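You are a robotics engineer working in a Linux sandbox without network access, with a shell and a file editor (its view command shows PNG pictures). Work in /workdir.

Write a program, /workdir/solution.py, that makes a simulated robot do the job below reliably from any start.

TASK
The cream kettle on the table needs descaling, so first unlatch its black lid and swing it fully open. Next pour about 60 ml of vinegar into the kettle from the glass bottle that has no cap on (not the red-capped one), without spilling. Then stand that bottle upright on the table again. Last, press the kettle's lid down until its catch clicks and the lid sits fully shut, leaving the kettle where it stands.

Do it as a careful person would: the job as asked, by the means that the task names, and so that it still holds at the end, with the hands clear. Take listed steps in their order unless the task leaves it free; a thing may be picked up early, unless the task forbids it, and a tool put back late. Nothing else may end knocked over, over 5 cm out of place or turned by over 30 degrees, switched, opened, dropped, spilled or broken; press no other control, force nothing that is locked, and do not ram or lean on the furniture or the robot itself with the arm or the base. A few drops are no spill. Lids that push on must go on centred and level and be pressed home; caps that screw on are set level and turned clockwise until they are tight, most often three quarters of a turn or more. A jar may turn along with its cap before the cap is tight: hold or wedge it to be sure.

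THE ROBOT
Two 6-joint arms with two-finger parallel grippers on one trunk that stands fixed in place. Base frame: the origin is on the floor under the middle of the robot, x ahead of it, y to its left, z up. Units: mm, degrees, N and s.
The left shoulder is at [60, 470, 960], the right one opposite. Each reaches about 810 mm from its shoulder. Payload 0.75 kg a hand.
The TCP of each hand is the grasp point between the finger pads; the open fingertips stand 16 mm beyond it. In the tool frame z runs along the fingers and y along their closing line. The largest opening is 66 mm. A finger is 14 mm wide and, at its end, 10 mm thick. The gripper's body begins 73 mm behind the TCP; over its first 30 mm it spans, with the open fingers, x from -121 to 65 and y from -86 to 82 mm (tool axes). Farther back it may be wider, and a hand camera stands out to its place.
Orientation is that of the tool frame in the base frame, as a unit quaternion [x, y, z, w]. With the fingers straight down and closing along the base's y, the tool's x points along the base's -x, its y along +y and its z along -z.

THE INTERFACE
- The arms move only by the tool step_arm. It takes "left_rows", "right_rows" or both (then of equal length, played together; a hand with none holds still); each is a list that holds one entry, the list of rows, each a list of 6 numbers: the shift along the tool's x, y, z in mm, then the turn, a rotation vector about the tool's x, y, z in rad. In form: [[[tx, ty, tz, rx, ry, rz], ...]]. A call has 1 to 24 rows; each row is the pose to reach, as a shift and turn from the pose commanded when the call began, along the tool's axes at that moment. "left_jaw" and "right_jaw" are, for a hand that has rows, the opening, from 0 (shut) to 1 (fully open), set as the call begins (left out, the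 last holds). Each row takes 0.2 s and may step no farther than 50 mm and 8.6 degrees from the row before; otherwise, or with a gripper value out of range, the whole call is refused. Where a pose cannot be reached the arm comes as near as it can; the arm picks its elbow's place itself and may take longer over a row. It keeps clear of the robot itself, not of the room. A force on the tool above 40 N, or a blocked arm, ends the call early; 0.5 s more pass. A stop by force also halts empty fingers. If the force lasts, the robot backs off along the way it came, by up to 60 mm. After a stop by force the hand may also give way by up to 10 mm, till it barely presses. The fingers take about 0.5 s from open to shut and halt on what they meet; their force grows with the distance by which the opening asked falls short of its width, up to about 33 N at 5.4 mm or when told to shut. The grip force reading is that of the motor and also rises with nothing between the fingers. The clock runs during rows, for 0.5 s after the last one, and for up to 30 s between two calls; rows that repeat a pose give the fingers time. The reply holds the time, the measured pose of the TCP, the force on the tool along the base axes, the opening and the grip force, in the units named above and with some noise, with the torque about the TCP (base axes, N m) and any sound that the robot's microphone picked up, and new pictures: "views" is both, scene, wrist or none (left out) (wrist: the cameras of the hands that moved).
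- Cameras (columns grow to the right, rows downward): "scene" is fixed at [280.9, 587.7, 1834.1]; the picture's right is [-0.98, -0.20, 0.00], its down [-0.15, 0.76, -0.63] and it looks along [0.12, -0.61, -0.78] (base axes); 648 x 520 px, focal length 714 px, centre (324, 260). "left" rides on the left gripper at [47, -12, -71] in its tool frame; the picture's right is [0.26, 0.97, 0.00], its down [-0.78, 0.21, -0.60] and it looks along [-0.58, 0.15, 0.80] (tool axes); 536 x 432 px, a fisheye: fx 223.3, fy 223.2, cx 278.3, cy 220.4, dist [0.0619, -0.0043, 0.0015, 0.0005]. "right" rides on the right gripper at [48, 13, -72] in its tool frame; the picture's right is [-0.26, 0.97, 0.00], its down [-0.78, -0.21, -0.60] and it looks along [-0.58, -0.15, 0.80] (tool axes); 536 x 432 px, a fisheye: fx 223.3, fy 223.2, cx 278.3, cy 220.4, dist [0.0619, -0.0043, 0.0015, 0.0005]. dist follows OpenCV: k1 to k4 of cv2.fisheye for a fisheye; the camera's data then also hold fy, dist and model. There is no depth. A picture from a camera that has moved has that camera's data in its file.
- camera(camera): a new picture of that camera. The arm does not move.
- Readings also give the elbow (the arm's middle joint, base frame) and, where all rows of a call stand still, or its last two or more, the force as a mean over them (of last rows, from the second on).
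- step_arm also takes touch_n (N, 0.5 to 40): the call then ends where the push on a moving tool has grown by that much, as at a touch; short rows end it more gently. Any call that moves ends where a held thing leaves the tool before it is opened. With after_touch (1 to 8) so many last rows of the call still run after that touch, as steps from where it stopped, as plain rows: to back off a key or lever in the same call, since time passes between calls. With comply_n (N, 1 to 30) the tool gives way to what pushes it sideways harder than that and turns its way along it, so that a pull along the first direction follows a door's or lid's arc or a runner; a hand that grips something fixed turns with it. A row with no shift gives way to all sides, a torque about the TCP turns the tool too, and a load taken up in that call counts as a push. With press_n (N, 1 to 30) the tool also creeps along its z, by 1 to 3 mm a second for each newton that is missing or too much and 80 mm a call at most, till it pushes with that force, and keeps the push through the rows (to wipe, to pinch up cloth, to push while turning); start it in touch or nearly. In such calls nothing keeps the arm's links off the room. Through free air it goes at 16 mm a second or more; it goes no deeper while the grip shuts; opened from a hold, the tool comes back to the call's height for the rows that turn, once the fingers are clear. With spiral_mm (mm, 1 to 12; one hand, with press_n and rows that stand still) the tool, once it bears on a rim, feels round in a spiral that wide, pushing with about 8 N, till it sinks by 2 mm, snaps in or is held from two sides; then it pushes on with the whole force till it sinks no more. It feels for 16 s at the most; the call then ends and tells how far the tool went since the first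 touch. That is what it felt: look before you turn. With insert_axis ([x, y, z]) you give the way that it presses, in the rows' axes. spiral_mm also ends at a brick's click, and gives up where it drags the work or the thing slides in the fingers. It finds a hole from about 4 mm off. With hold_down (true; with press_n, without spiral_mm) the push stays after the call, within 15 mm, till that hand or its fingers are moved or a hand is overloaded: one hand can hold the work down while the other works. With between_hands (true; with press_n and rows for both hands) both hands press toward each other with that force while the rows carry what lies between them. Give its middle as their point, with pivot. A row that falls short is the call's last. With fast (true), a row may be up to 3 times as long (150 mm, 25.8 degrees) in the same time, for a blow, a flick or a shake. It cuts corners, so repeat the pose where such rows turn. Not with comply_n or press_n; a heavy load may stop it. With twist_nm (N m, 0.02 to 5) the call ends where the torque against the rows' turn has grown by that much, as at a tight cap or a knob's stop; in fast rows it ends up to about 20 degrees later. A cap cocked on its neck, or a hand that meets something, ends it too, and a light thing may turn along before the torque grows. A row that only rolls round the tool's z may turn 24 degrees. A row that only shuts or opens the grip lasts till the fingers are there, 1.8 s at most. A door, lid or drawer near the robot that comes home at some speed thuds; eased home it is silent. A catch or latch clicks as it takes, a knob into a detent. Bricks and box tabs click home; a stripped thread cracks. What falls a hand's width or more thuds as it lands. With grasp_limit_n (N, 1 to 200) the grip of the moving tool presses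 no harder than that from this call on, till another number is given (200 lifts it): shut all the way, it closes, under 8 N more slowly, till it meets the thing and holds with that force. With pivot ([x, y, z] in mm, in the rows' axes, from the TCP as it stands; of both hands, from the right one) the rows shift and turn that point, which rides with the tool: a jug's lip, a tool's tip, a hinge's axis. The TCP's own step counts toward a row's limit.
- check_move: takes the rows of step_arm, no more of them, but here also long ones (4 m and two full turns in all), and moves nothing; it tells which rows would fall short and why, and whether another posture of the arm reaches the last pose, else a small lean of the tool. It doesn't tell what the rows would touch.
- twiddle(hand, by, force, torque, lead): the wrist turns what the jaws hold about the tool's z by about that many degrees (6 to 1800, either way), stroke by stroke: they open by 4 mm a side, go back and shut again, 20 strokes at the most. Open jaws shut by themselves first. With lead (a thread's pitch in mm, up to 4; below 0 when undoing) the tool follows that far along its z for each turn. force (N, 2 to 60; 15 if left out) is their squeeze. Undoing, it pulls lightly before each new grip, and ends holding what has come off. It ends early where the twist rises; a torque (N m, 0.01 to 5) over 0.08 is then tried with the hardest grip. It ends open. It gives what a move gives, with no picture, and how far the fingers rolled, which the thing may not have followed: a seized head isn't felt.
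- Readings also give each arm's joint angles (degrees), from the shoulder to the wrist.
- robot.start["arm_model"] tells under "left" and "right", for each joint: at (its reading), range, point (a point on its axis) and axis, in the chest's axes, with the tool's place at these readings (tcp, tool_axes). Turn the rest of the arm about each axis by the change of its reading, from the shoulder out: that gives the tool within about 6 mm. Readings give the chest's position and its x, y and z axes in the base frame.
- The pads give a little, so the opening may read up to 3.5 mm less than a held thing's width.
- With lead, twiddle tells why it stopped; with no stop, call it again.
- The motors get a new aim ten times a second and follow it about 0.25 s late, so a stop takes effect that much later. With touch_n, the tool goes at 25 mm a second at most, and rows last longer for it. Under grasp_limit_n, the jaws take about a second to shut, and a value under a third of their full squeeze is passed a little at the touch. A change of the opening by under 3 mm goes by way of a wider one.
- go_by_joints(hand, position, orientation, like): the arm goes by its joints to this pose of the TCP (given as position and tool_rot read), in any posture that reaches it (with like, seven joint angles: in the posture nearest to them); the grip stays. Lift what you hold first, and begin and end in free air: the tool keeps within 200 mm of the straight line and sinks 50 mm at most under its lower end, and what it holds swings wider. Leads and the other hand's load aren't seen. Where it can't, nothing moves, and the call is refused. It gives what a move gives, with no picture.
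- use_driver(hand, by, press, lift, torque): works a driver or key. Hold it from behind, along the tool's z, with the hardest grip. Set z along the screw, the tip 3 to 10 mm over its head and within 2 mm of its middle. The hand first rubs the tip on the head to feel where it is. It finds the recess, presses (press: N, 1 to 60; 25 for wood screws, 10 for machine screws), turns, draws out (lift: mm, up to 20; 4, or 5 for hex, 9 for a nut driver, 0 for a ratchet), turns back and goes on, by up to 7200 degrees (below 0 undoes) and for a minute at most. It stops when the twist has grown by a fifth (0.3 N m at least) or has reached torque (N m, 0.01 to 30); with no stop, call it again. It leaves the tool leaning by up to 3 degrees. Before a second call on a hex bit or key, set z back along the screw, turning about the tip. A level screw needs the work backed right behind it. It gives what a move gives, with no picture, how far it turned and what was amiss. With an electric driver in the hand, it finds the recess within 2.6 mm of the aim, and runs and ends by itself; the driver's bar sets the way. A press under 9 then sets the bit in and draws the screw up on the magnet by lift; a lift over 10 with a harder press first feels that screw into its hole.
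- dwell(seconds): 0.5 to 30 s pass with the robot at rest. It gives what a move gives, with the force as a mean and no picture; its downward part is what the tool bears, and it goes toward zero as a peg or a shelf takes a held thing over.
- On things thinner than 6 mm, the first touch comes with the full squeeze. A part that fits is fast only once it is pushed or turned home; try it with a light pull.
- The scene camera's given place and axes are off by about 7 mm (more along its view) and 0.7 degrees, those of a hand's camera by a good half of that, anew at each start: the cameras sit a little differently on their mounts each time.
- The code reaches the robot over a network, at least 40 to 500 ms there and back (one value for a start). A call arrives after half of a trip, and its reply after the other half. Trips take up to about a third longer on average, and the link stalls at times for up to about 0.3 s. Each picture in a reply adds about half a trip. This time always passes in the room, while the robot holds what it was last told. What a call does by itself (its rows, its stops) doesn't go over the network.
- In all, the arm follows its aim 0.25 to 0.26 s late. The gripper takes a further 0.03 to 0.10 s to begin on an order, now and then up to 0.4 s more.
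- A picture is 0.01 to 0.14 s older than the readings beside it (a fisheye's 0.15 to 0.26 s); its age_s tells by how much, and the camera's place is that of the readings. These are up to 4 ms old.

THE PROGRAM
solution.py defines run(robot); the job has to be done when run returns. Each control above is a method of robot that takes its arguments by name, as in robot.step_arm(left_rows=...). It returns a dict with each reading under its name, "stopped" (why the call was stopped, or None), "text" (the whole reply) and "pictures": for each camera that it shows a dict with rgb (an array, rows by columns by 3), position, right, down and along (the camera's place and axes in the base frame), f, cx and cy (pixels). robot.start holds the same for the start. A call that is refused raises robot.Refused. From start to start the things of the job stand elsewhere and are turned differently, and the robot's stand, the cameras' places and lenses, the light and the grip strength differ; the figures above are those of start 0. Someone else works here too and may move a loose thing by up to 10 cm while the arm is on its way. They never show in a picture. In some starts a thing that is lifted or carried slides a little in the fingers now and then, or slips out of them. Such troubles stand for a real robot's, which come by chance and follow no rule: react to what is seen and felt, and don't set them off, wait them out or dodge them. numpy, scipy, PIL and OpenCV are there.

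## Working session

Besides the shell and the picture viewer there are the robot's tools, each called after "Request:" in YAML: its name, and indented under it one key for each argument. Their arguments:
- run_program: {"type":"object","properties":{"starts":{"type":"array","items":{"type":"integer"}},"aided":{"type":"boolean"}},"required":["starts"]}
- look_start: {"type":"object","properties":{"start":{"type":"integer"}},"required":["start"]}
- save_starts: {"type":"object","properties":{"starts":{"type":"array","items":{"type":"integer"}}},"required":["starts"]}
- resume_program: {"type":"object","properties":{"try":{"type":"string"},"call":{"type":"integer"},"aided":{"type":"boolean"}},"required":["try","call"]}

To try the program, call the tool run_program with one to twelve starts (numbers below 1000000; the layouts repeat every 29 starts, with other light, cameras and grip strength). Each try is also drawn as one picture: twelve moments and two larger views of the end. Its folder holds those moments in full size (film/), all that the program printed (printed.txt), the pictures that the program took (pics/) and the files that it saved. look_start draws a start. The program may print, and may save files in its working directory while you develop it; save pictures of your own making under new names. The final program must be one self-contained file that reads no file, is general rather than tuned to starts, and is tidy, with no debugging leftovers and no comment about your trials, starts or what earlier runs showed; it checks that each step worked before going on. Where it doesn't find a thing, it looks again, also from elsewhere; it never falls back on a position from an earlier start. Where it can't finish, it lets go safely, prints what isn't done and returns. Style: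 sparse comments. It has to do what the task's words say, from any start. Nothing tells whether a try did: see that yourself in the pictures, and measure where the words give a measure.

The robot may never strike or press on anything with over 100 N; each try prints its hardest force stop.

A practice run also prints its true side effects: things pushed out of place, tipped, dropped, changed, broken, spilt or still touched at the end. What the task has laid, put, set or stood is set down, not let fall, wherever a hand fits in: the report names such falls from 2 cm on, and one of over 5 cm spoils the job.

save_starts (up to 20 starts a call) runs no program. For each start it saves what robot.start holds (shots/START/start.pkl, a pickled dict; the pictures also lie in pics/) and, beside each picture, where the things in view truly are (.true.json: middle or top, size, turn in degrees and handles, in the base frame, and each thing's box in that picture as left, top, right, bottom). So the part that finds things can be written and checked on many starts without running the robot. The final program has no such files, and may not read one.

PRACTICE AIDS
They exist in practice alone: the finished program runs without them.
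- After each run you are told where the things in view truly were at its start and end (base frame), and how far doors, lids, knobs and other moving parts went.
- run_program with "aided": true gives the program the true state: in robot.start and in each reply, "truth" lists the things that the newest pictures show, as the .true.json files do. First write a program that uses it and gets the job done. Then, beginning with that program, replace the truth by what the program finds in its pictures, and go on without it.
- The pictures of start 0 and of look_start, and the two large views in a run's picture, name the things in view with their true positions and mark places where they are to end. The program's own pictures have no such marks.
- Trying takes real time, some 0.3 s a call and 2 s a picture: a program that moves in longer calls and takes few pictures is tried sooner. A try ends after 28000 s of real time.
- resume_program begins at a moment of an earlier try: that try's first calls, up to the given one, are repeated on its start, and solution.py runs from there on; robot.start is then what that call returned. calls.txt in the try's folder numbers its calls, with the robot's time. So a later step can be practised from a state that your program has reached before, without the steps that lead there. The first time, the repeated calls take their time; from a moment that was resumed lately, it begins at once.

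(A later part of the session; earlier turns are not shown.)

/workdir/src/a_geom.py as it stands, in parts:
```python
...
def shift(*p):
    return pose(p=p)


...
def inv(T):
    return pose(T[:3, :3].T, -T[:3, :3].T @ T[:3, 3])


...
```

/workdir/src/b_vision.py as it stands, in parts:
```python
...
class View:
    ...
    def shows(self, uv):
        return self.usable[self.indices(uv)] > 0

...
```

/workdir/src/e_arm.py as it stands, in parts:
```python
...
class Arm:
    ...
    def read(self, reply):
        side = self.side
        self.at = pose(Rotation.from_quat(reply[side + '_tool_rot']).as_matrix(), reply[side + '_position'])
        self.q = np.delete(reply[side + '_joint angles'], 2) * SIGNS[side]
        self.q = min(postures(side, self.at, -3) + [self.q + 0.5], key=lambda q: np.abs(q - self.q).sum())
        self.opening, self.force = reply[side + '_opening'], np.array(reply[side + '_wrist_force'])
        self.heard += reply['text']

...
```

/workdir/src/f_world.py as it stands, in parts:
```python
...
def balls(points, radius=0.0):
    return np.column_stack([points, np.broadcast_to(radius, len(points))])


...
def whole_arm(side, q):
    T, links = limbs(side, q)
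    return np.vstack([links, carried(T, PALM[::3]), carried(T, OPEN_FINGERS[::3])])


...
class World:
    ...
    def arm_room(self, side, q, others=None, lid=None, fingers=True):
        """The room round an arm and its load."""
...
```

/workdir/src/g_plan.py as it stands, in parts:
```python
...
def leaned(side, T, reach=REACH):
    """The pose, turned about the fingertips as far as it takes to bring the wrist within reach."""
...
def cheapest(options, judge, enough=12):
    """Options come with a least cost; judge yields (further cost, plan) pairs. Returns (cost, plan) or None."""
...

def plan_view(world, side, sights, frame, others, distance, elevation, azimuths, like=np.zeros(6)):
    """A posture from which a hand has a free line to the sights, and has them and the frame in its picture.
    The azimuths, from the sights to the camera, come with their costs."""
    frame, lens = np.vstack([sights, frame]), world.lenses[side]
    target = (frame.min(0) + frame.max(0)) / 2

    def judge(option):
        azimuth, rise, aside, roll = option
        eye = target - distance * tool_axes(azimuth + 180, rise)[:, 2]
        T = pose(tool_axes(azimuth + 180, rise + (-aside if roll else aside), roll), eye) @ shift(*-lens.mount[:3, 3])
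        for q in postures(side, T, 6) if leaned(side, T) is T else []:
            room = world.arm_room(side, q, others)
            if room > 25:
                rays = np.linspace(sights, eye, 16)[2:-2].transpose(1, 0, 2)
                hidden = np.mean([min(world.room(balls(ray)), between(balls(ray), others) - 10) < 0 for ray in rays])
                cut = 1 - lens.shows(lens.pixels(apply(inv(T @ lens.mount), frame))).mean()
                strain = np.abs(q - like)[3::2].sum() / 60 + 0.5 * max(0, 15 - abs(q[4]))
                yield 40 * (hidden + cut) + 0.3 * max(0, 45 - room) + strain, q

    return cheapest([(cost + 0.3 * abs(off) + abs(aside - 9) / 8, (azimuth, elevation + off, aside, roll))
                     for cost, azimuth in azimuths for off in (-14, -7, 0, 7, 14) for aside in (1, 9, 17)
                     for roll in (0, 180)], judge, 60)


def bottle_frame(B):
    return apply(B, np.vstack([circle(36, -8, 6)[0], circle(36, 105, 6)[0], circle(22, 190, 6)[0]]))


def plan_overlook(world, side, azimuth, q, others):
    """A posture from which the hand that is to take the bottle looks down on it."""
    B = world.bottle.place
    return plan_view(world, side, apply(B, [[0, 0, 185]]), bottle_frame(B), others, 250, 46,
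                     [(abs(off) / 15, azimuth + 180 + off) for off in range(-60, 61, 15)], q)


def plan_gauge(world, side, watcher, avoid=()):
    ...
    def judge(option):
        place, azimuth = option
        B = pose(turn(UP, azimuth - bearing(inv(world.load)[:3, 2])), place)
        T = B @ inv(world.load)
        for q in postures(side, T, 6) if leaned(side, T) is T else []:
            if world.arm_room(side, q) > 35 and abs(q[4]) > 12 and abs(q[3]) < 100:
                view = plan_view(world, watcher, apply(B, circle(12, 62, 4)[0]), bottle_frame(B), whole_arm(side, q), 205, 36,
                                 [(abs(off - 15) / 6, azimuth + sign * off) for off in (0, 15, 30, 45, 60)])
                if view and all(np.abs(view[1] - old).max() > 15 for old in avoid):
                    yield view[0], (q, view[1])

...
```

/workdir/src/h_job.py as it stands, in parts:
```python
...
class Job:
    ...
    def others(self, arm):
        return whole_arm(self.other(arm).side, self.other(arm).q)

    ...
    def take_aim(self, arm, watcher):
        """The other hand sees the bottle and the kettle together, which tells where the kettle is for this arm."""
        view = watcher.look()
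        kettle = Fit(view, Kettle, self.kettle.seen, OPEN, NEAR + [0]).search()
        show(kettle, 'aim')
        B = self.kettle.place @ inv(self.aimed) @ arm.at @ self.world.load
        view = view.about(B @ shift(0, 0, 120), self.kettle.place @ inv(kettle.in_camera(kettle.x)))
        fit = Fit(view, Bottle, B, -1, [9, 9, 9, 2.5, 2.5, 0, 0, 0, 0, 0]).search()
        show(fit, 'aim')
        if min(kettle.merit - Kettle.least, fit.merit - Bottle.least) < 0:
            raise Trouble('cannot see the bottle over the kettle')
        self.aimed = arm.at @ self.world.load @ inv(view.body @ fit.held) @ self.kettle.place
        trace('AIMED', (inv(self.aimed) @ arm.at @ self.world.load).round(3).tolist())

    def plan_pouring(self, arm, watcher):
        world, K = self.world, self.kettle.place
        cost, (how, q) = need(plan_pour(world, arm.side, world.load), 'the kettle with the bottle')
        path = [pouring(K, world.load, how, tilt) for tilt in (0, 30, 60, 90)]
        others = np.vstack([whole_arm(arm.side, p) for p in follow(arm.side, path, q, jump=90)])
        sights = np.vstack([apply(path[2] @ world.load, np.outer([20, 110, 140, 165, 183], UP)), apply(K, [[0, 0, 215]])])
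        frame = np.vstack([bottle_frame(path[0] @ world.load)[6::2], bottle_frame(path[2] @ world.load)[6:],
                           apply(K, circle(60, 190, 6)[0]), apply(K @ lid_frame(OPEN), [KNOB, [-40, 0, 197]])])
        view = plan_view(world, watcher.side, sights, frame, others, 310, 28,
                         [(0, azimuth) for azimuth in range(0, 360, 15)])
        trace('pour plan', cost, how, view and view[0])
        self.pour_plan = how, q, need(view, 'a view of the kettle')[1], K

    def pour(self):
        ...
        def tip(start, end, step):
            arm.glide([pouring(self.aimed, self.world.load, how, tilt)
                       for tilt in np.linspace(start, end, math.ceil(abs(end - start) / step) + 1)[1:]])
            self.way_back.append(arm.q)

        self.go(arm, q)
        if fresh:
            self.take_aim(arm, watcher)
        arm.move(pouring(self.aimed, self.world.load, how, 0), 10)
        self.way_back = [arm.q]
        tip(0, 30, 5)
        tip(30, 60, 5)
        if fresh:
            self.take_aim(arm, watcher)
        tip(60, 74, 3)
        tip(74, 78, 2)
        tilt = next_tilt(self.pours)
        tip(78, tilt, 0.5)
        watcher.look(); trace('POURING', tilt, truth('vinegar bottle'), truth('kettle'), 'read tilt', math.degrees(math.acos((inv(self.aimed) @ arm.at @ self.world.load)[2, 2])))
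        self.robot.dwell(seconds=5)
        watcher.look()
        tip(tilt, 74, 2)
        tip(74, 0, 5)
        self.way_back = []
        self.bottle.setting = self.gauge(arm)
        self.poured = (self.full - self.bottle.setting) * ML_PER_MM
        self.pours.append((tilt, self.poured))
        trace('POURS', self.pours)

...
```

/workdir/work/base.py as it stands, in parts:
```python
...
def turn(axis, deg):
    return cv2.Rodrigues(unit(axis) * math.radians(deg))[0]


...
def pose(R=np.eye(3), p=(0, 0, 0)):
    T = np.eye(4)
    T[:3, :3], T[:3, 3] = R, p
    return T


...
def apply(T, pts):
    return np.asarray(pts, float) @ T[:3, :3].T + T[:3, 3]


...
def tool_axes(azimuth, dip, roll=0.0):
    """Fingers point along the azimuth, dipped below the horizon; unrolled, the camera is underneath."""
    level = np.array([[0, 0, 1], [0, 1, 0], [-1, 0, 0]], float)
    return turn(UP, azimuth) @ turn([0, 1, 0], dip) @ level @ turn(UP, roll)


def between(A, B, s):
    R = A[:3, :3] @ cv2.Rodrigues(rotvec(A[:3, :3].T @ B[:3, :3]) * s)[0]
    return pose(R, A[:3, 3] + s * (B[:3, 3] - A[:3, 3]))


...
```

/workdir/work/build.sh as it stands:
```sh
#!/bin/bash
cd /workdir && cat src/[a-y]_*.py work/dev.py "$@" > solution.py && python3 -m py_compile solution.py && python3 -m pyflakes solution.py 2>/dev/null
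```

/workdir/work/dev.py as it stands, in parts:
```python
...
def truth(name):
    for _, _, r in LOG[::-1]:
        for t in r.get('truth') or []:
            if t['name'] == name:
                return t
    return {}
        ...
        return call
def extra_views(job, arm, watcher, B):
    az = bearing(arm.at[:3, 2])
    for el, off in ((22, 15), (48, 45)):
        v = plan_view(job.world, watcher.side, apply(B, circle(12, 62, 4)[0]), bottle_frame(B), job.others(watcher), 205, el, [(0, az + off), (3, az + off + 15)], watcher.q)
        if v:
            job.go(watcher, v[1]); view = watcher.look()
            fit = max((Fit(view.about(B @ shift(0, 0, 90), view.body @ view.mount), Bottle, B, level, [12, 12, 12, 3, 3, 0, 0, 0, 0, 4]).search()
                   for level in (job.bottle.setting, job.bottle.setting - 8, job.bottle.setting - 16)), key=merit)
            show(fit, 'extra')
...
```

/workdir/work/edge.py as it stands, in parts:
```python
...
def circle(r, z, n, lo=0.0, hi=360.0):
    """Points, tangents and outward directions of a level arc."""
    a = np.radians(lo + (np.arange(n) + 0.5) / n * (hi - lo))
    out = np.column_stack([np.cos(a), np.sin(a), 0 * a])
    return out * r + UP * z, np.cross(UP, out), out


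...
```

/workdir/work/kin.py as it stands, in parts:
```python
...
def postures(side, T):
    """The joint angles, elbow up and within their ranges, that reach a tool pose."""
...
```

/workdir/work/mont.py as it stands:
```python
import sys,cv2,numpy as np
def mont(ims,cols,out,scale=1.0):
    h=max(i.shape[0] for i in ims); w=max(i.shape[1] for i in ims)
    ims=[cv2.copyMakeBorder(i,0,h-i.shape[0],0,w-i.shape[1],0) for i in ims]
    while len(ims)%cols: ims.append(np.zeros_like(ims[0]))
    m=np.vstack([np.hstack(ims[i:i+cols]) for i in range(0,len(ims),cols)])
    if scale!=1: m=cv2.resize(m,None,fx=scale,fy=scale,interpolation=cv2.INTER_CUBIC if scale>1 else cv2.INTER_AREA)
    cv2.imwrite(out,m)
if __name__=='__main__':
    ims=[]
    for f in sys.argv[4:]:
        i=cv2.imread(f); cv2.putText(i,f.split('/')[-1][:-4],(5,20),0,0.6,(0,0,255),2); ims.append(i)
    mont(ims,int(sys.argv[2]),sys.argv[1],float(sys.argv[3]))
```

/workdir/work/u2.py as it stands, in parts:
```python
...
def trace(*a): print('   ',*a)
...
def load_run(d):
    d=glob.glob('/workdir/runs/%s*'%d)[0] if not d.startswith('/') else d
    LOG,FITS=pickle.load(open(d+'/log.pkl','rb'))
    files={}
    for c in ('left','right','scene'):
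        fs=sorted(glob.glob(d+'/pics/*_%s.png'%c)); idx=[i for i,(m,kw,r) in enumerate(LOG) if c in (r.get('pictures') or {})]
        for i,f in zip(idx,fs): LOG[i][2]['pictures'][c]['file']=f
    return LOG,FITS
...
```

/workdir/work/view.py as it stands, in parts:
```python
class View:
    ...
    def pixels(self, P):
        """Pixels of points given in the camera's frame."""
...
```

```bash
cd /workdir; python3 - <<'E'
p='src/g_plan.py'; s=open(p).read()
a=s.index('def plan_view'); b=s.index('def plan_overlook')
s=s[:a]+'''def plan_view(world, side, sights, frame, others, distance, elevation, azimuths, like=np.zeros(6)):
    """A posture from which a hand has a free line to the sights, and has them and the frame in its picture.
    The azimuths, from the sights to the camera, come with their costs."""
    frame, lens = np.vstack([sights, frame]), world.lenses[side]
    target = (frame.min(0) + frame.max(0)) / 2
    between_fingers = turn(X, -7 * np.sign(lens.mount[1, 3]))

    def judge(option):
        azimuth, rise, aside, roll = option
        R = tool_axes(azimuth + 180, rise, roll)
        eye = target - distance * R[:, 2]
        T = pose(R @ between_fingers @ turn(Y, aside), eye) @ shift(*-lens.mount[:3, 3])
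        cut = 1 - lens.shows(lens.pixels(apply(inv(T @ lens.mount), frame))).mean()
        for q in postures(side, T, 6) if cut < 0.3 and leaned(side, T) is T else []:
            room = world.arm_room(side, q, others)
            if room > 35:
                rays = np.linspace(sights, eye, 16)[2:-2].transpose(1, 0, 2)
                hidden = np.mean([min(world.room(balls(ray)), between(balls(ray), others) - 10) < 0 for ray in rays])
                strain = np.abs(q - like)[3::2].sum() / 60 + 0.5 * max(0, 15 - abs(q[4]))
                yield 40 * (hidden + cut) + 0.3 * max(0, 55 - room) + strain, q

    return cheapest([(cost + 0.3 * abs(off) + abs(aside - 9) / 8, (azimuth, elevation + off, aside, roll))
                     for cost, azimuth in azimuths for off in (-14, -7, 0, 7, 14) for aside in (1, 9, 17)
                     for roll in (0, 90, 180, -90)], judge, 60)


def bottle_frame(B):
    """Points round a bottle, with room for its being elsewhere than read."""
    return apply(B, np.vstack([circle(50, -20, 6)[0], circle(55, 105, 6)[0], circle(40, 200, 6)[0]]))


'''+s[b:]
s=s.replace("whole_arm(side, q), 205, 36,","whole_arm(side, q), 220, 33,")
open(p,'w').write(s)
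p='src/h_job.py'; s=open(p).read()
s=s.replace("for tilt in (0, 30, 60, 90)]\n        others","for tilt in (0, 40, 77, 90)]\n        others")
s=s.replace('''        tip(0, 30, 5)
        tip(30, 60, 5)
        if fresh:
            self.take_aim(arm, watcher)
        tip(60, 74, 3)
        tip(74, 78, 2)
        tilt = next_tilt(self.pours)
        tip(78, tilt, 0.5)
''','''        tip(0, 30, 5)
        tip(30, 55, 5)
        if fresh:
            self.take_aim(arm, watcher)
        tip(55, 72, 3)
        tip(72, 77, 2)
        if fresh:
            self.take_aim(arm, watcher)
            tip(76, 77, 2)
        tilt = next_tilt(self.pours)
        tip(77, tilt, 0.5)
''')
s=s.replace("truth('vinegar bottle'), truth('kettle'), 'read tilt'","'true', true_tilt(), 'read tilt'")
s=s.replace("trace('AIMED', (inv(self.aimed) @ arm.at @ self.world.load).round(3).tolist())","trace('AIM tilt', math.degrees(math.acos(min(1, (inv(self.aimed) @ arm.at @ self.world.load)[2, 2]))), 'true', true_tilt())")
open(p,'w').write(s)
p='work/dev.py'; s=open(p).read()
s=s.replace("((22, 15), (48, 45))","((20, 40),)").replace("job.others(watcher), 205, el","job.others(watcher), 220, el")
s=s.replace("def extra_views",'''def true_tilt():
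    t = truth('vinegar bottle')
    if not t: return None
    h = t['foot_top_z'][1] - t['foot_top_z'][0]
    a = np.arange(t['tilt'] - 0.5, t['tilt'] + 0.51, 0.05); r = np.radians(a)
    return t['tilt'], h, round(float(a[np.abs(183 * np.abs(np.cos(r)) + 82 * np.sin(r) - h).argmin()]), 2), t['centre']
def extra_views''')
open(p,'w').write(s)
E
cat > work/x_fixed.py <<'E'
def next_tilt(pours): return (83.5, 85.0, 86.3)[len(pours)]
Job.enough = lambda self: len(self.pours) >= 3
E
cat > work/keep.sh <<'E'
#!/bin/bash
# keep a copy of each run's pictures outside runs/
mkdir -p /workdir/data; for d in /workdir/runs/*/; do n=$(basename $d); if [ -d $d/pics ] && [ ! -d /workdir/data/$n ]; then mkdir /workdir/data/$n; cp $d/pics/*.png /workdir/data/$n/; fi; done
E
chmod +x work/keep.sh; sed -i "s#fs=sorted(glob.glob(d+'/pics/\*_%s.png'%c))#fs=sorted(glob.glob(d.replace('/runs/','/data/')+'/*_%s.png'%c))#" work/u2.py; df -h /workdir | tail -1
cd work; (timeout 560 python3 t_plan2.py $(seq 0 14) > o1.txt 2>&1 &) ; timeout 560 python3 t_plan2.py $(seq 15 28) > o2.txt 2>&1; sleep 15; cat o1.txt o2.txt | sed 's/  */ /g' | paste - - - | cut -c1-330 | sed -E 's/([0-9]\.[0-9])[0-9]+/\1/g; s/\. / /g; s/\.\]/]/g'
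```

```text
/dev/vda        252G  1.7G   80G   3% /
0 pick 1 [ 30 17 136 0 -54 -0] over 0 [ 25 1 96 13 49 -13] [11, 17]	 pour plan 32.5 (270, -90, 340) 1.6	 3 [ 400 -150 980] [-53 19 63 -24 53 129] [-39 -23 82 -13 68 10] [21, 20, 24, 14] t 3 3 1
1 pick 1 [ 41 9 154 0 -63 -0] over 0 [ 36 -13 113 14 47 -15] [13, 20]	 pour plan 31.8 (270, -105, 320) 3.7	 3 [ 400 -150 980] [-51 33 32 -25 73 26] [ 17 -4 90 -71 114 -82] [18, 22, 22, 14] t 5 5 2
2 pick 5 [ 28 8 156 -56 -71 13] over 2 [ 22 -16 128 57 61 0] [11, 21]	 pour plan 9.6 (220, 105, 250) 2.2	 3 [ 400 -150 980] [-51 33 31 -25 74 26] [ -2 -21 106 -67 77 -11] [18, 19, 17, 12] t 6 6 0
3 pick 1 [ 19 5 163 0 -68 -0] over 1 [ 12 -22 120 15 49 -17] [11, 22]	 pour plan 8.8 (90, -105, 240) 8.0	 2 [ 400 -150 980] [-39 31 50 -54 61 -28] [-96 -40 111 48 80 38] [17, 23, 27, 30] t 3 2 1
4 pick 3 [ 19 4 166 -34 -72 6] over 2 [ 25 -24 122 26 56 -40] [10, 21]	 pour plan 9.3 (140, -105, 250) 1.7	 4 [ 400 -150 980] [-51 32 33 -25 73 26] [-52 -26 94 -16 60 14] [18, 19, 27, 17] t 6 5 1
5 pick 1 [ 51 7 158 -0 -66 0] over 1 [ 44 -18 116 14 49 -16] [15, 22]	 pour plan 36.7 (80, 105, 340) 1.4	 3 [ 400 -150 980] [-51 33 31 -25 74 25] [ -1 -3 81 -68 88 -17] [18, 17, 22, 12] t 6 5 0
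6 pick 5 [ 26 8 157 -57 -71 13] over 2 [ 20 -17 128 57 62 1] [11, 22]	 pour plan 31.8 (260, -120, 310) 3.5	 5 [ 400 -150 980] [-62 16 66 -2 47 100] [ 3 21 55 -67 119 -88] [22, 29, 23, 15] t 6 5 2
7 pick 1 [ 27 9 155 -0 -64 0] over 0 [ 22 -15 115 14 47 -15] [11, 20]	 pour plan 34.5 (270, -120, 310) 7.5	 5 [ 400 -150 980] [-51 32 34 -26 73 27] [ -2 34 46 -81 112 -94] [18, 20, 24, 18] t 6 6 1
8 pick 1 [ 37 12 149 0 -60 -0] over 0 [ 31 -8 107 13 48 -15] [12, 19]	 pour plan 32.5 (270, -90, 340) 1.6	 4 [ 400 -150 980] [-51 33 31 -25 74 26] [-65 -28 86 9 69 -14] [18, 20, 25, 21] t 7 4 1
9 pick 1 [ 36 10 153 -0 -63 0] over 0 [ 31 -12 112 14 47 -15] [11, 20]	 pour plan 9.4 (140, -105, 250) 1.3	 4 [ 400 -150 980] [-62 15 67 -1 47 99] [-102 -29 104 50 81 32] [20, 15, 26, 32] t 3 4 1
10 pick 5 [-16 6 160 -61 -73 12] over 2 [-22 -21 132 56 66 -1] [12, 22]	 pour plan 10.8 (180, -90, 260) 2.5	 7 [ 400 -150 1030] [ -45 18 65 -50 47 -119] [ -4 17 69 -71 109 -84] [20, 14, 24, 15] t 4 1 1
11 pick 1 [ 29 19 132 0 -51 0] over 0 [ 25 5 91 12 50 -12] [11, 17]	 pour plan 29.0 (180, 105, 260) 4.1	 3 [ 400 -150 980] [-52 18 62 -24 55 129] [ -9 32 44 -68 80 -105] [21, 36, 24, 18] t 2 2 1
12 pick 1 [ 37 9 155 0 -64 -0] over 0 [ 32 -15 114 14 47 -15] [12, 20]	 pour plan 31.8 (260, -120, 310) 9.9	 3 [ 400 -150 980] [-51 34 30 -25 74 26] [ 2 -4 70 -66 109 69] [18, 18, 22, 12] t 4 3 1
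13 pick 1 [ 33 7 160 -0 -66 -0] over 0 [ 27 -21 118 14 49 -15] [11, 21]	 pour plan 31.8 (250, -120, 310) 3.6	 4 [ 400 -150 980] [-62 15 68 -1 47 99] [ 2 26 47 -68 119 -92] [20, 30, 23, 16] t 4 4 1
15 pick 1 [ 33 20 132 -0 -51 -0] over 0 [ 28 5 91 12 50 -12] [11, 17]	 pour plan 30.8 (260, -105, 320) 3.0	 3 [ 400 -150 980] [-53 19 63 -24 54 129] [ -8 -8 72 -51 95 56] [21, 16, 25, 11] t 4 2 1
16 pick 1 [ 33 4 165 0 -70 -0] over 1 [ 27 -22 120 11 57 -14] [10, 30]	 pour plan 32.1 (250, -120, 310) 5.4	 3 [ 400 -150 980] [-39 38 39 -57 71 -30] [ 14 -15 110 -67 109 -75] [19, 18, 24, 13] t 5 6 1
17 pick 1 [ 30 13 145 0 -58 -0] over 0 [ 26 -8 106 13 48 -13] [11, 18]	 pour plan 9.7 (140, -105, 250) 2.5	 1 [ 400 -150 980] [-39 38 38 -56 72 -31] [ 4 -9 95 -69 90 -7] [19, 18, 27, 12] t 2 5 1
18 pick 8 [ -32 6 162 -101 -82 12] over 3 [ -6 -21 119 -145 -90 86] [31, 13]	 pour plan 8.4 (250, 105, 240) 2.5	 3 [ 400 -150 980] [-53 18 62 -24 55 129] [-28 7 67 130 -80 -20] [21, 25, 24, 30] t 3 3 1
19 pick 1 [ 31 8 156 -0 -65 0] over 1 [ 25 -16 114 14 49 -16] [11, 20]	 pour plan 9.4 (110, -105, 240) 8.7	 3 [ 400 -150 980] [-52 16 66 -25 53 130] [ -7 6 62 -56 104 69] [21, 15, 30, 12] t 4 6 1
20 pick 1 [ 33 7 160 0 -67 -0] over 1 [ 26 -21 118 14 50 -16] [11, 21]	 pour plan 17.1 (180, 120, 240) 2.3	 1 [ 400 -150 980] [-39 38 39 -57 71 -30] [ 1 18 62 -70 95 -9] [19, 14, 26, 13] t 3 2 1
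21 pick 1 [ 42 6 161 -0 -67 -0] over 1 [ 36 -20 119 14 48 -16] [13, 26]	 pour plan 9.4 (140, -105, 250) 1.4	 1 [ 400 -150 980] [-38 37 39 -57 71 -30] [-78 -42 105 11 56 -15] [19, 25, 28, 25] t 3 4 1
22 pick 8 [ 76 6 161 97 -81 -13] over 2 [ 73 -49 147 129 -85 7] [30, 18]	 pour plan 32.3 (270, -105, 320) 3.0	 6 [ 400 -150 980] [-62 16 67 -2 47 100] [-18 6 54 -54 101 57] [21, 15, 30, 11] t 6 5 2
23 pick 1 [ 46 6 162 0 -68 -0] over 0 [ 41 -23 120 13 49 -14] [14, 25]	 pour plan 32.1 (90, 105, 320) 1.4	 3 [ 400 -150 980] [-51 33 32 -25 74 26] [-74 -11 81 44 75 43] [18, 15, 22, 24] t 5 3 1
24 pick 1 [ 39 7 160 -0 -66 0] over 0 [ 33 -22 118 14 50 -15] [12, 23]	 pour plan 24.2 (180, -105, 250) 3.2	 4 [ 400 -150 980] [-62 16 65 -1 48 99] [ 20 -2 91 -61 114 -74] [20, 27, 27, 13] t 5 3 2
25 pick 1 [ 45 15 142 -0 -56 0] over 0 [ 40 -4 103 13 48 -15] [14, 18]	 pour plan 8.6 (250, 105, 240) 1.3	 4 [ 400 -150 980] [-62 15 67 -1 47 99] [-14 7 78 -69 88 -10] [21, 18, 19, 12] t 6 5 1
26 pick 1 [ 31 8 156 -0 -64 0] over 1 [ 25 -17 115 14 48 -16] [11, 20]	 pour plan 31.7 (310, 90, 340) 1.4	 3 [ 400 -150 980] [-53 19 61 -24 55 129] [ -9 7 69 -66 82 -22] [21, 24, 18, 12] t 4 3 0
27 pick 1 [ 30 11 150 0 -61 -0] over 1 [ 24 -10 109 14 47 -16] [11, 19]	 pour plan 10.2 (270, 90, 260) 1.4	 3 [ 400 -150 980] [-53 18 63 -25 54 130] [ -6 26 48 -71 99 -18] [21, 24, 21, 15] t 2 1 1
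28 pick 9 [ 22 44 82 -82 -62 55] over 2 [ 32 22 73 -153 -57 31] [26, 13]	 pour plan 9.3 (140, -105, 250) 1.7	 5 [ 400 -150 980] [-62 16 66 -1 47 99] [-50 -26 94 -17 61 16] [22, 15, 27, 17] t 4 3 1
```

```bash
cd /workdir; work/build.sh work/x_fixed.py
```

```text
(no output)
```

Request:
run_program:
  starts: [1,2,3,10]
  aided: true

```text
start 1: the program ran to its end; ended at 307 s after 123 calls; force stops 3, the hardest at 40 N; side effects: vinegar is still touched; picture: runs/012_start1/film.png
truly, at the start (base frame, mm): kettle lid middle [381.0, 168.0, 1019.0], turned to -0.0 degrees (shut 0.0, open 82.0); vinegar bottle middle [422.0, -151.0, 911.0], turned 135.0 degrees; kettle middle [374.0, 140.0, 918.0], turned -103.0 degrees; work table top [680.0, 200.0, 820.0], turned -90.0 degrees; lid middle [400.0, -300.0, 828.0], turned -90.0 degrees; kettle switch middle [274.0, 139.0, 842.0], turned to -0.0 degrees (shut 0.0, open 14.0)
truly, at the end (base frame, mm): kettle lid middle [365.0, 112.0, 1076.0], turned to 81.9 degrees (shut 0.0, open 82.0); vinegar bottle middle [253.0, 202.0, 1165.0], turned 152.0 degrees; kettle middle [372.0, 133.0, 918.0], turned -109.0 degrees; kettle switch middle [273.0, 141.0, 842.0], turned to 0.0 degrees (shut 0.0, open 14.0)
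truly, parts that move: kettle lid turns from 0 (shut) to 82 (open) degrees: -0 at the start, -0 to 82 on the way, 81.9 at the end; kettle switch turns from 0 (shut) to 14 (open) degrees: -0 at the start, -0 to -0 on the way, 0 at the end; right table drawer slides from 0 (shut) to 320 (open) mm: 0 at the start, 0 to 0 on the way, 0 at the end
ight 4 at [ 234.5  212.5 1149.7] err [ -0.    2.4 -11.4] [ 0.05  0.72  0.36 -0.32 -0.01  0.19] trim [-0.3  0.1  0.6  1.  -0.8 -1.1] F [ 2.4 30.5 -2.5] open 57.0
#111 276s run right 3 at [ 234.3  209.6 1179.9] err [-1.4 -0.7  4. ] [ 0.05 -0.23 -0.48  1.53  0.2  -1.53] trim [-0.3  0.3  0.8  0.3 -0.9 -0.3] F [ -0.6 -27.2  -7.6] open 57.0
#112 278s run right 6 at [ 249.5  207.6 1159.9] err [-0.8  2.  -6.4] [ 0.11  0.45  0.22 -0.43 -0.19  0.52] trim [-0.4  0.   0.7  0.5 -0.8 -0.6] F [ 3.2 33.   1.7] open 57.0
#113 280s run right 5 at [ 262.7  202.  1155.3] err [ 0.6  0.2 -3. ] [-0.04  0.03  0.52 -0.31 -0.55  0.08] trim [-0.3  0.   0.5  0.6 -0.5 -0.6] F [ 1.7 14.2 -6.7] open 57.0
#114 282s run right 6 at [ 270.4  199.2 1153. ] err [ 1.5 -0.4 -0.5] [-0.08 -0.01  0.16 -0.37 -0.26  0.11] trim [-0.3  0.   0.4  0.8 -0.4 -0.7] F [ 9.5 32.4  3.5] open 57.0
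#115 283s run right 3 at [ 269.7  199.  1153.1] err [ 1.  -0.6 -0.2] [ 0.02 -0.1   0.19 -1.15 -0.16  0.91] trim [-0.3  0.1  0.3  1.4 -0.3 -1.1] F [12.3 29.3  2.8] open 57.0
#116 287s run right 13 at [ 269.   199.  1156.8] err [ 0.4 -0.7  3.6] [-0.04 -0.19 -0.16 -0.16 -0.03  0.3 ] trim [-0.3  0.2  0.4  1.5 -0.3 -1.3] F [ 6.1 16.9 -0.5] open 57.0
#117 287s POURING 83.5 true (75, 103.0, 75.5, [270.0, 193.0, 1149.0]) read tilt 83.62654694582702
#120 295s run right 5 at [ 270.4  197.4 1157.9] err [ 1.6 -2.2  4.5] [-0.28 -0.44  0.11  1.03  0.07 -0.84] trim [-0.2  0.4  0.3  1.  -0.3 -0.9] F [ -3.2 -10.3  -9.5] open 57.0
#121 298s run right 15 at [ 235.1  209.2 1181.3] err [-0.6 -1.1  5.4] [ 0.09 -0.12 -0.82  1.25  0.6  -0.9 ] trim [-0.2  0.4  0.7  0.3 -0.6 -0.4] F [-0.8 -8.  -2.2] open 57.0
#122 300s STOPPED stopped in row 4 (right hand): the force on the tool passed its limit at 40 N (the readings are from after the stop); the commanded pose is now the measured one clock: 300.5
left_position: [363.2, 384.1, 1216.0]
left_tool_rot: [-0.513, 0.626, -0.396, -0.434]
left_wrist_force: [-1.5, 0.4, -0.4]
left_ft_torque: [-0.02, 0.07, -0.17]
left_opening: 47.8
left_finger_force: 0.0
left_joint angles: [-17.2, -2.5, 0.0, 89.5, 71.5, 115.2, 81.6]
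left_elbow: [103.2, 484.
Trouble: the right arm stopped short: stopped in row 4 (right hand): the force on the tool passed its limit at 40 N (the readings are from after the stop); the commanded pose is now the measured one
#124 307s run left 21 at [ 269.8  232.3 1222.3] err [-0.1  2.4 -0.6] [ 0.76 -0.93  1.32 -0.93 -0.92  0.72] trim [-1.   0.3 -0.8  0.4  0.1 -0.6] F [0.6 0.6 6.6] open 47.8

start 2: the program ran to its end; ended at 384 s after 179 calls; force stops 0; side effects: none; picture: runs/012_start2/film.png
truly, at the start (base frame, mm): kettle lid middle [357.0, 127.0, 1019.0], turned to -0.0 degrees (shut 0.0, open 82.0); vinegar bottle middle [271.0, -98.0, 911.0], turned 152.0 degrees; kettle middle [373.0, 150.0, 918.0], turned 55.0 degrees; work table top [630.0, 200.0, 820.0], turned -90.0 degrees; lid middle [350.0, -300.0, 828.0], turned -90.0 degrees
truly, at the end (base frame, mm): kettle lid middle [361.0, 131.0, 1019.0], turned to -0.0 degrees (shut 0.0, open 82.0); vinegar bottle middle [269.0, -97.0, 911.0], turned 153.0 degrees; kettle middle [378.0, 153.0, 918.0], turned 53.0 degrees; work table top [630.0, 200.0, 820.0], turned -90.0 degrees; lid middle [350.0, -300.0, 828.0], turned -90.0 degrees
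truly, parts that move: kettle lid turns from 0 (shut) to 82 (open) degrees: -0 at the start, -0 to 82 on the way, -0 at the end; kettle switch turns from 0 (shut) to 14 (open) degrees: -0 at the start, -0 to -0 on the way, 0 at the end
erit 0.46 share 0.57 support 29 x [-0.4  0.  -0.3 -0.   0.3 -0.6 -0.  -0.  -0.   1. ] setting 35.9 lid 38.3 [378.0, 153.0, 919.0] 53.0 1 [269.0, -97.0, 911.0] 0
#164 357s run left 3 at [ 370.1  135.6 1089.4] err [ 0.4  1.1 -1.2] [ 0.04  0.1   0.04  0.23  0.18 -0.43] trim [-0.1  0.1  0.2 -0.7 -0.6  0.1] F [-17.1  16.7 -14.4] open 22.8
#165 359s run left 3 at [ 366.6  129.8 1084.6] err [ 0.5  0.5 -1.1] [ 0.08  0.06  0.11  0.04 -0.02 -0.28] trim [-0.2  0.   0.2 -0.7 -0.6  0.2] F [-13.   15.6 -10.7] open 22.8
#166 359s FIT track Kettle merit 0.45 share 0.54 support 27 x [-1.8  0.8 -1.3  0.1  0.7 -0.4 -0.  -0.  -0.   0.5] setting 24.7 lid 27.2 [379.0, 152.0, 920.0] 53.0 1 [269.0, -97.0, 911.0] 0
#167 361s run left 3 at [ 362.9  122.8 1079.2] err [0.6 0.2 0.3] [ 0.01  0.11 -0.24  0.14  0.17 -0.01] trim [-0.2 -0.   0.3 -0.8 -0.7  0.2] F [0.8 2.1 3.1] open 22.8
#168 363s run left 3 at [ 360.8  118.9 1072.6] err [ 1.5  0.5 -0.1] [ 0.29  0.03 -0.06 -0.25 -0.11 -0.03] trim [-0.3 -0.   0.3 -0.6 -0.6  0.3] F [-8.3 14.6 -7.5] open 22.8
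#169 363s FIT track Kettle merit 0.37 share 0.42 support 35 x [-2.4  1.8 -1.9  0.   0.3 -0.3  0.  -0.  -0.   1.5] setting 14.5 lid 16.1 [380.0, 151.0, 921.0] 53.0 2 [269.0, -97.0, 911.0] 0
#170 366s run left 3 at [ 357.6  112.4 1063.8] err [0.7 0.4 0.1] [ 0.07  0.04 -0.08  0.08  0.04 -0.21] trim [-0.3 -0.   0.3 -0.7 -0.6  0.4] F [-13.2  22.2 -11.2] open 22.8
#171 367s run left 3 at [ 355.4  109.6 1056.4] err [ 0.8  0.6 -0.1] [ 0.13 -0.2   0.34 -0.05 -0.35 -0.06] trim [-0.4  0.1  0.2 -0.7 -0.4  0.4] F [-9.2 19.6 -8.4] open 22.8
#172 368s press 1 [ 354.6  108.9 1056.6] [1.4 0.8 6.6]
#173 369s HEARD ['heard: click']
#173 369s press 2 [ 354.4  108.9 1052. ] [  8.2 -10.4  16.5]
#174 370s press 3 [ 354.3  109.4 1051.8] [ 5.5 -8.2 17.3]
#177 374s run left 3 at [ 344.9   94.5 1088.8] err [-2.1 -2.5 -0.7] [-0.41 -0.39  0.8  -0.05 -0.83  0.07] trim [-0.2  0.3 -0.2 -0.6 -0.   0.4] F [-12.1  23.2 -13.2] open 48.0
#178 376s run left 3 at [ 336.9   84.3 1121.5] err [-1.7 -1.6 -0.6] [-0.17  0.18 -0.25 -0.3   0.14  0.49] trim [-0.1  0.2 -0.1 -0.5 -0.1  0.1] F [-11.1  22.4 -15. ] open 48.0
#179 376s FIT after Kettle merit 0.50 share 0.53 support 71 x [ -2.6 -10.3  -5.9  -2.1   0.1   0.4  -0.    0.   -0.   -0.2] setting -0.2 lid -0.0 [378.0, 153.0, 918.0] 53.0 0 [269.0, -97.0, 911.0] 0
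#180 383s run left 20 at [ 301.5  465.8 1157.7] err [ 1.2 -4.  -0.6] [-0.66  0.04  0.09 -0.36 -0.36 -0.32] trim [ 0.2  0.1 -0.1 -0.3  0.1  0.3] F [10.6 -2.   9.8] open 48.0

start 3: the program ran to its end; ended at 469 s after 207 calls; force stops 0; side effects: none; picture: runs/012_start3/film.png
truly, at the start (base frame, mm): kettle lid middle [403.0, 156.0, 1019.0], turned to -0.0 degrees (shut 0.0, open 82.0); vinegar bottle middle [476.0, -323.0, 911.0], turned -149.0 degrees; kettle middle [389.0, 180.0, 918.0], turned 120.0 degrees; work table top [680.0, 150.0, 820.0], turned -90.0 degrees; lid middle [400.0, -350.0, 828.0], turned -90.0 degrees; kettle switch middle [461.0, 249.0, 842.0], turned to -0.0 degrees (shut 0.0, open 14.0)
truly, at the end (base frame, mm): kettle lid middle [403.0, 150.0, 1019.0], turned to -0.0 degrees (shut 0.0, open 82.0); vinegar bottle middle [482.0, -321.0, 911.0], turned -149.0 degrees; kettle middle [393.0, 176.0, 918.0], turned 113.0 degrees; work table top [680.0, 150.0, 820.0], turned -90.0 degrees; lid middle [400.0, -350.0, 828.0], turned -90.0 degrees; kettle switch middle [472.0, 236.0, 842.0], turned to 0.0 degrees (shut 0.0, open 14.0)
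truly, parts that move: kettle lid turns from 0 (shut) to 82 (open) degrees: -0 at the start, -0 to 82 on the way, -0 at the end; kettle switch turns from 0 (shut) to 14 (open) degrees: -0 at the start, -0 to -0 on the way, 0 at the end; right table drawer slides from 0 (shut) to 320 (open) mm: 0 at the start, 0 to 0 on the way, 0 at the end
t 0.51 share 0.63 support 38 x [ 0.1  1.4  0.7  0.6  0.4  0.   0.  -0.   0.   0.5] setting 34.5 lid 36.3 [388.0, 180.0, 919.0] 118.0 1 [482.0, -321.0, 911.0] 0
#192 443s run left 3 at [ 396.2  164.8 1083.4] err [ 0.3  0.3 -0.4] [-0.02  0.08 -0.06  0.21  0.08 -0.01] trim [-0.5  0.1 -0.5 -1.  -0.1  0.4] F [ -9.6  13.8 -12. ] open 22.7
#193 445s run left 3 at [ 399.   159.3 1079.3] err [0.3 0.1 0.7] [-0.01 -0.08  0.01  0.08 -0.12  0.11] trim [-0.5  0.1 -0.5 -1.   0.   0.3] F [ -9.8  13.8 -10.5] open 22.7
#194 445s FIT track Kettle merit 0.48 share 0.60 support 30 x [-0.2  1.8  0.4 -0.1  0.  -0.3  0.  -0.  -0.   1.2] setting 24.0 lid 25.1 [388.0, 179.0, 920.0] 118.0 1 [482.0, -321.0, 911.0] 0
#195 448s run left 3 at [ 402.7  154.1 1074.1] err [0.4 0.8 0.2] [ 0.01 -0.02 -0.03  0.22  0.07  0.17] trim [-0.5  0.1 -0.5 -1.1 -0.   0.3] F [-11.   15.1 -14.2] open 22.7
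#196 449s run left 3 at [ 404.2  150.3 1068.9] err [-0.4  1.1  1.4] [ 0.05 -0.39  0.33  0.04 -0.17  0.16] trim [-0.5  0.3 -0.7 -1.1  0.1  0.2] F [-11.9  16.5 -11.9] open 22.7
#197 449s FIT track Kettle merit 0.52 share 0.61 support 32 x [-0.   0.4  0.2  0.   0.4 -0.1  0.  -0.   0.   0.4] setting 12.7 lid 13.7 [388.0, 179.0, 920.0] 117.0 1 [482.0, -321.0, 911.0] 0
#198 452s run left 3 at [ 407.1  145.5 1062.6] err [0.1 0.1 1.6] [-0.01 -0.09 -0.15  0.06  0.08  0.17] trim [-0.5  0.4 -0.6 -1.2  0.   0.1] F [-13.2  19.4 -12.3] open 22.7
#199 453s run left 3 at [ 409.4  143.  1055.4] err [0.5 0.5 1.5] [ 0.13 -0.12 -0.1  -0.12  0.    0.49] trim [-0.6  0.5 -0.6 -1.1  0.  -0.2] F [-13.5  21.4 -11.8] open 22.7
#200 454s press 1 [ 409.9  142.4 1055.4] [5.  2.6 6.8]
#201 455s HEARD ['heard: click']
#201 455s press 2 [ 411.3  141.4 1052.6] [10.2 -4.1  9.7]
#202 456s press 3 [ 412.9  140.4 1051.2] [ 17.1 -10.   15.7]
#205 460s run left 3 at [ 402.9  132.7 1089.1] err [-4.7 -6.7  0.8] [-0.81  0.57 -1.11 -0.36  0.6  -0.38] trim [-0.2  0.2 -0.  -0.9 -0.3  0. ] F [-19.1  19.9 -15.3] open 47.7
#206 462s run left 3 at [ 399.   129.2 1126.1] err [-2.3 -2.8  2. ] [-0.32  0.86 -2.01 -0.26  1.18  0.21] trim [-0.  -0.3  0.7 -0.8 -0.9 -0.1] F [-17.9  20.2 -16.8] open 47.7
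#207 462s FIT after Kettle merit 0.48 share 0.52 support 58 x [ 3.8  4.6 -2.   0.5 -1.6 -3.4  0.  -0.  -0.   0.4] setting 0.4 lid -0.0 [393.0, 176.0, 918.0] 113.0 0 [482.0, -321.0, 911.0] 0
#208 469s run left 18 at [ 301.7  466.8 1155.9] err [ 1.5 -3.4 -1.8] [-0.24 -0.05  0.41 -0.72 -0.7  -0.23] trim [ 0.1 -0.2  0.5 -0.4 -0.5  0. ] F [12.8 -1.5 10.1] open 47.7

start 10: the program ran to its end; ended at 232 s after 81 calls; force stops 3, the hardest at 40 N; side effects: vinegar is still touched; picture: runs/012_start10/film.png
truly, at the start (base frame, mm): kettle lid middle [359.0, 25.0, 1019.0], turned to -0.0 degrees (shut 0.0, open 82.0); vinegar bottle middle [434.0, -323.0, 911.0], turned -67.0 degrees; kettle middle [373.0, 1.0, 918.0], turned -58.0 degrees; lid middle [350.0, -350.0, 828.0], turned -90.0 degrees
truly, at the end (base frame, mm): kettle lid middle [392.0, -16.0, 1076.0], turned to 82.0 degrees (shut 0.0, open 82.0); vinegar bottle middle [282.0, 158.0, 1117.0], turned -38.0 degrees; kettle middle [379.0, 2.0, 918.0], turned -56.0 degrees
truly, parts that move: kettle lid turns from 0 (shut) to 82 (open) degrees: -0 at the start, -0 to 82 on the way, 82 at the end; kettle switch turns from 0 (shut) to 14 (open) degrees: -0 at the start, -0 to -0 on the way, 0 at the end
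30.7 -11.6] open 56.7
#75 200s STOPPED stopped in row 3 (right hand): the force on the tool passed its limit at 40 N (the readings are from after the stop); the commanded pose is now the measured one clock: 200.8
left_position: [429.7, 285.3, 1167.1]
left_tool_rot: [-0.413, 0.66, -0.359, -0.515]
left_wrist_force: [-4.2, 0.2, -2.7]
left_ft_torque: [-0.06, -0.02, 0.01]
left_opening: 66.1
left_finger_force: 0.1
left_joint angles: [0.7, 17.5, 0.0, 76.2, 75.5, 111.1, 78.3]
left_elbow: [206.7, 468.2, 
Trouble: the right arm stopped short: stopped in row 3 (right hand): the force on the tool passed its limit at 40 N (the readings are from after the stop); the commanded pose is now the measured one
#76 205s run left 14 at [ 300.5  468.2 1158.1] err [-0.1 -1.6 -0.1] [-0.28 -0.1   0.1  -0.12 -0.12 -0.78] trim [ 0.4 -0.3 -0.  -0.1  0.4  0.8] F [12.   1.   7.1] open 66.1
#76 205s STEP locate
#77 205s FIT locate Kettle merit 0.66 share 0.68 support 121 x [ 1.   4.1 13.5 -0.3 -0.5  1.   0.9  0.1  0.1  0. ] setting 82.0 lid 82.0 [379.0, 2.0, 918.0] -56.0 0 [281.0, 159.0, 1123.0] 2
#77 205s STEP pour
#78 221s run left 14 at [ 427.6  285.5 1169.2] err [-1.3 -0.2  3. ] [-0.1  -0.37 -0.49  0.4   0.05  0.24] trim [ 0.5 -0.1  0.2 -0.3  0.3  0.7] F [-16.3  -0.7  -5.9] open 66.1
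#79 221s FIT sight Kettle merit 0.51 share 0.54 support 74 x [-16.   -0.    1.8   0.6  -1.6  -1.6  -4.8  -3.5  -0.3   0. ] setting 82.0 lid 82.0 [379.0, 2.0, 918.0] -56.0 0 [282.0, 159.0, 1122.0] 2
#80 225s run right 4 at [ 287.6  165.7 1128.1] err [ 1.4 -1.3  6. ] [-0.14 -0.23 -0.63  0.36 -0.14 -0.  ] trim [-0.   0.2  0.1  0.   0.2  0. ] F [ -1.6 -29.4 -10.4] open 56.7
#81 227s STOPPED stopped in row 3 (right hand): the force on the tool passed its limit at 40 N (the readings are from after the stop); the commanded pose is now the measured one clock: 227.0
left_position: [428.0, 285.8, 1169.5]
left_tool_rot: [-0.411, 0.663, -0.361, -0.511]
left_wrist_force: [-4.8, -0.1, -3.1]
left_ft_torque: [-0.11, -0.05, 0.02]
left_opening: 66.1
left_finger_force: 0.1
left_joint angles: [0.6, 17.1, 0.0, 76.1, 75.4, 111.1, 78.1]
left_elbow: [207.6, 470.6
Trouble: the right arm stopped short: stopped in row 3 (right hand): the force on the tool passed its limit at 40 N (the readings are from after the stop); the commanded pose is now the measured one
#82 232s run left 14 at [ 300.   468.7 1158.6] err [-0.6 -1.1  0.4] [-0.36 -0.16  0.05  0.12 -0.01  0.02] trim [ 0.6  0.   0.2 -0.4  0.4  0.6] F [10.7  1.5  6.1] open 66.1
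```

```bash
cd /workdir; work/keep.sh; ls data
```

```text
012_start1
012_start10
012_start2
012_start3
```

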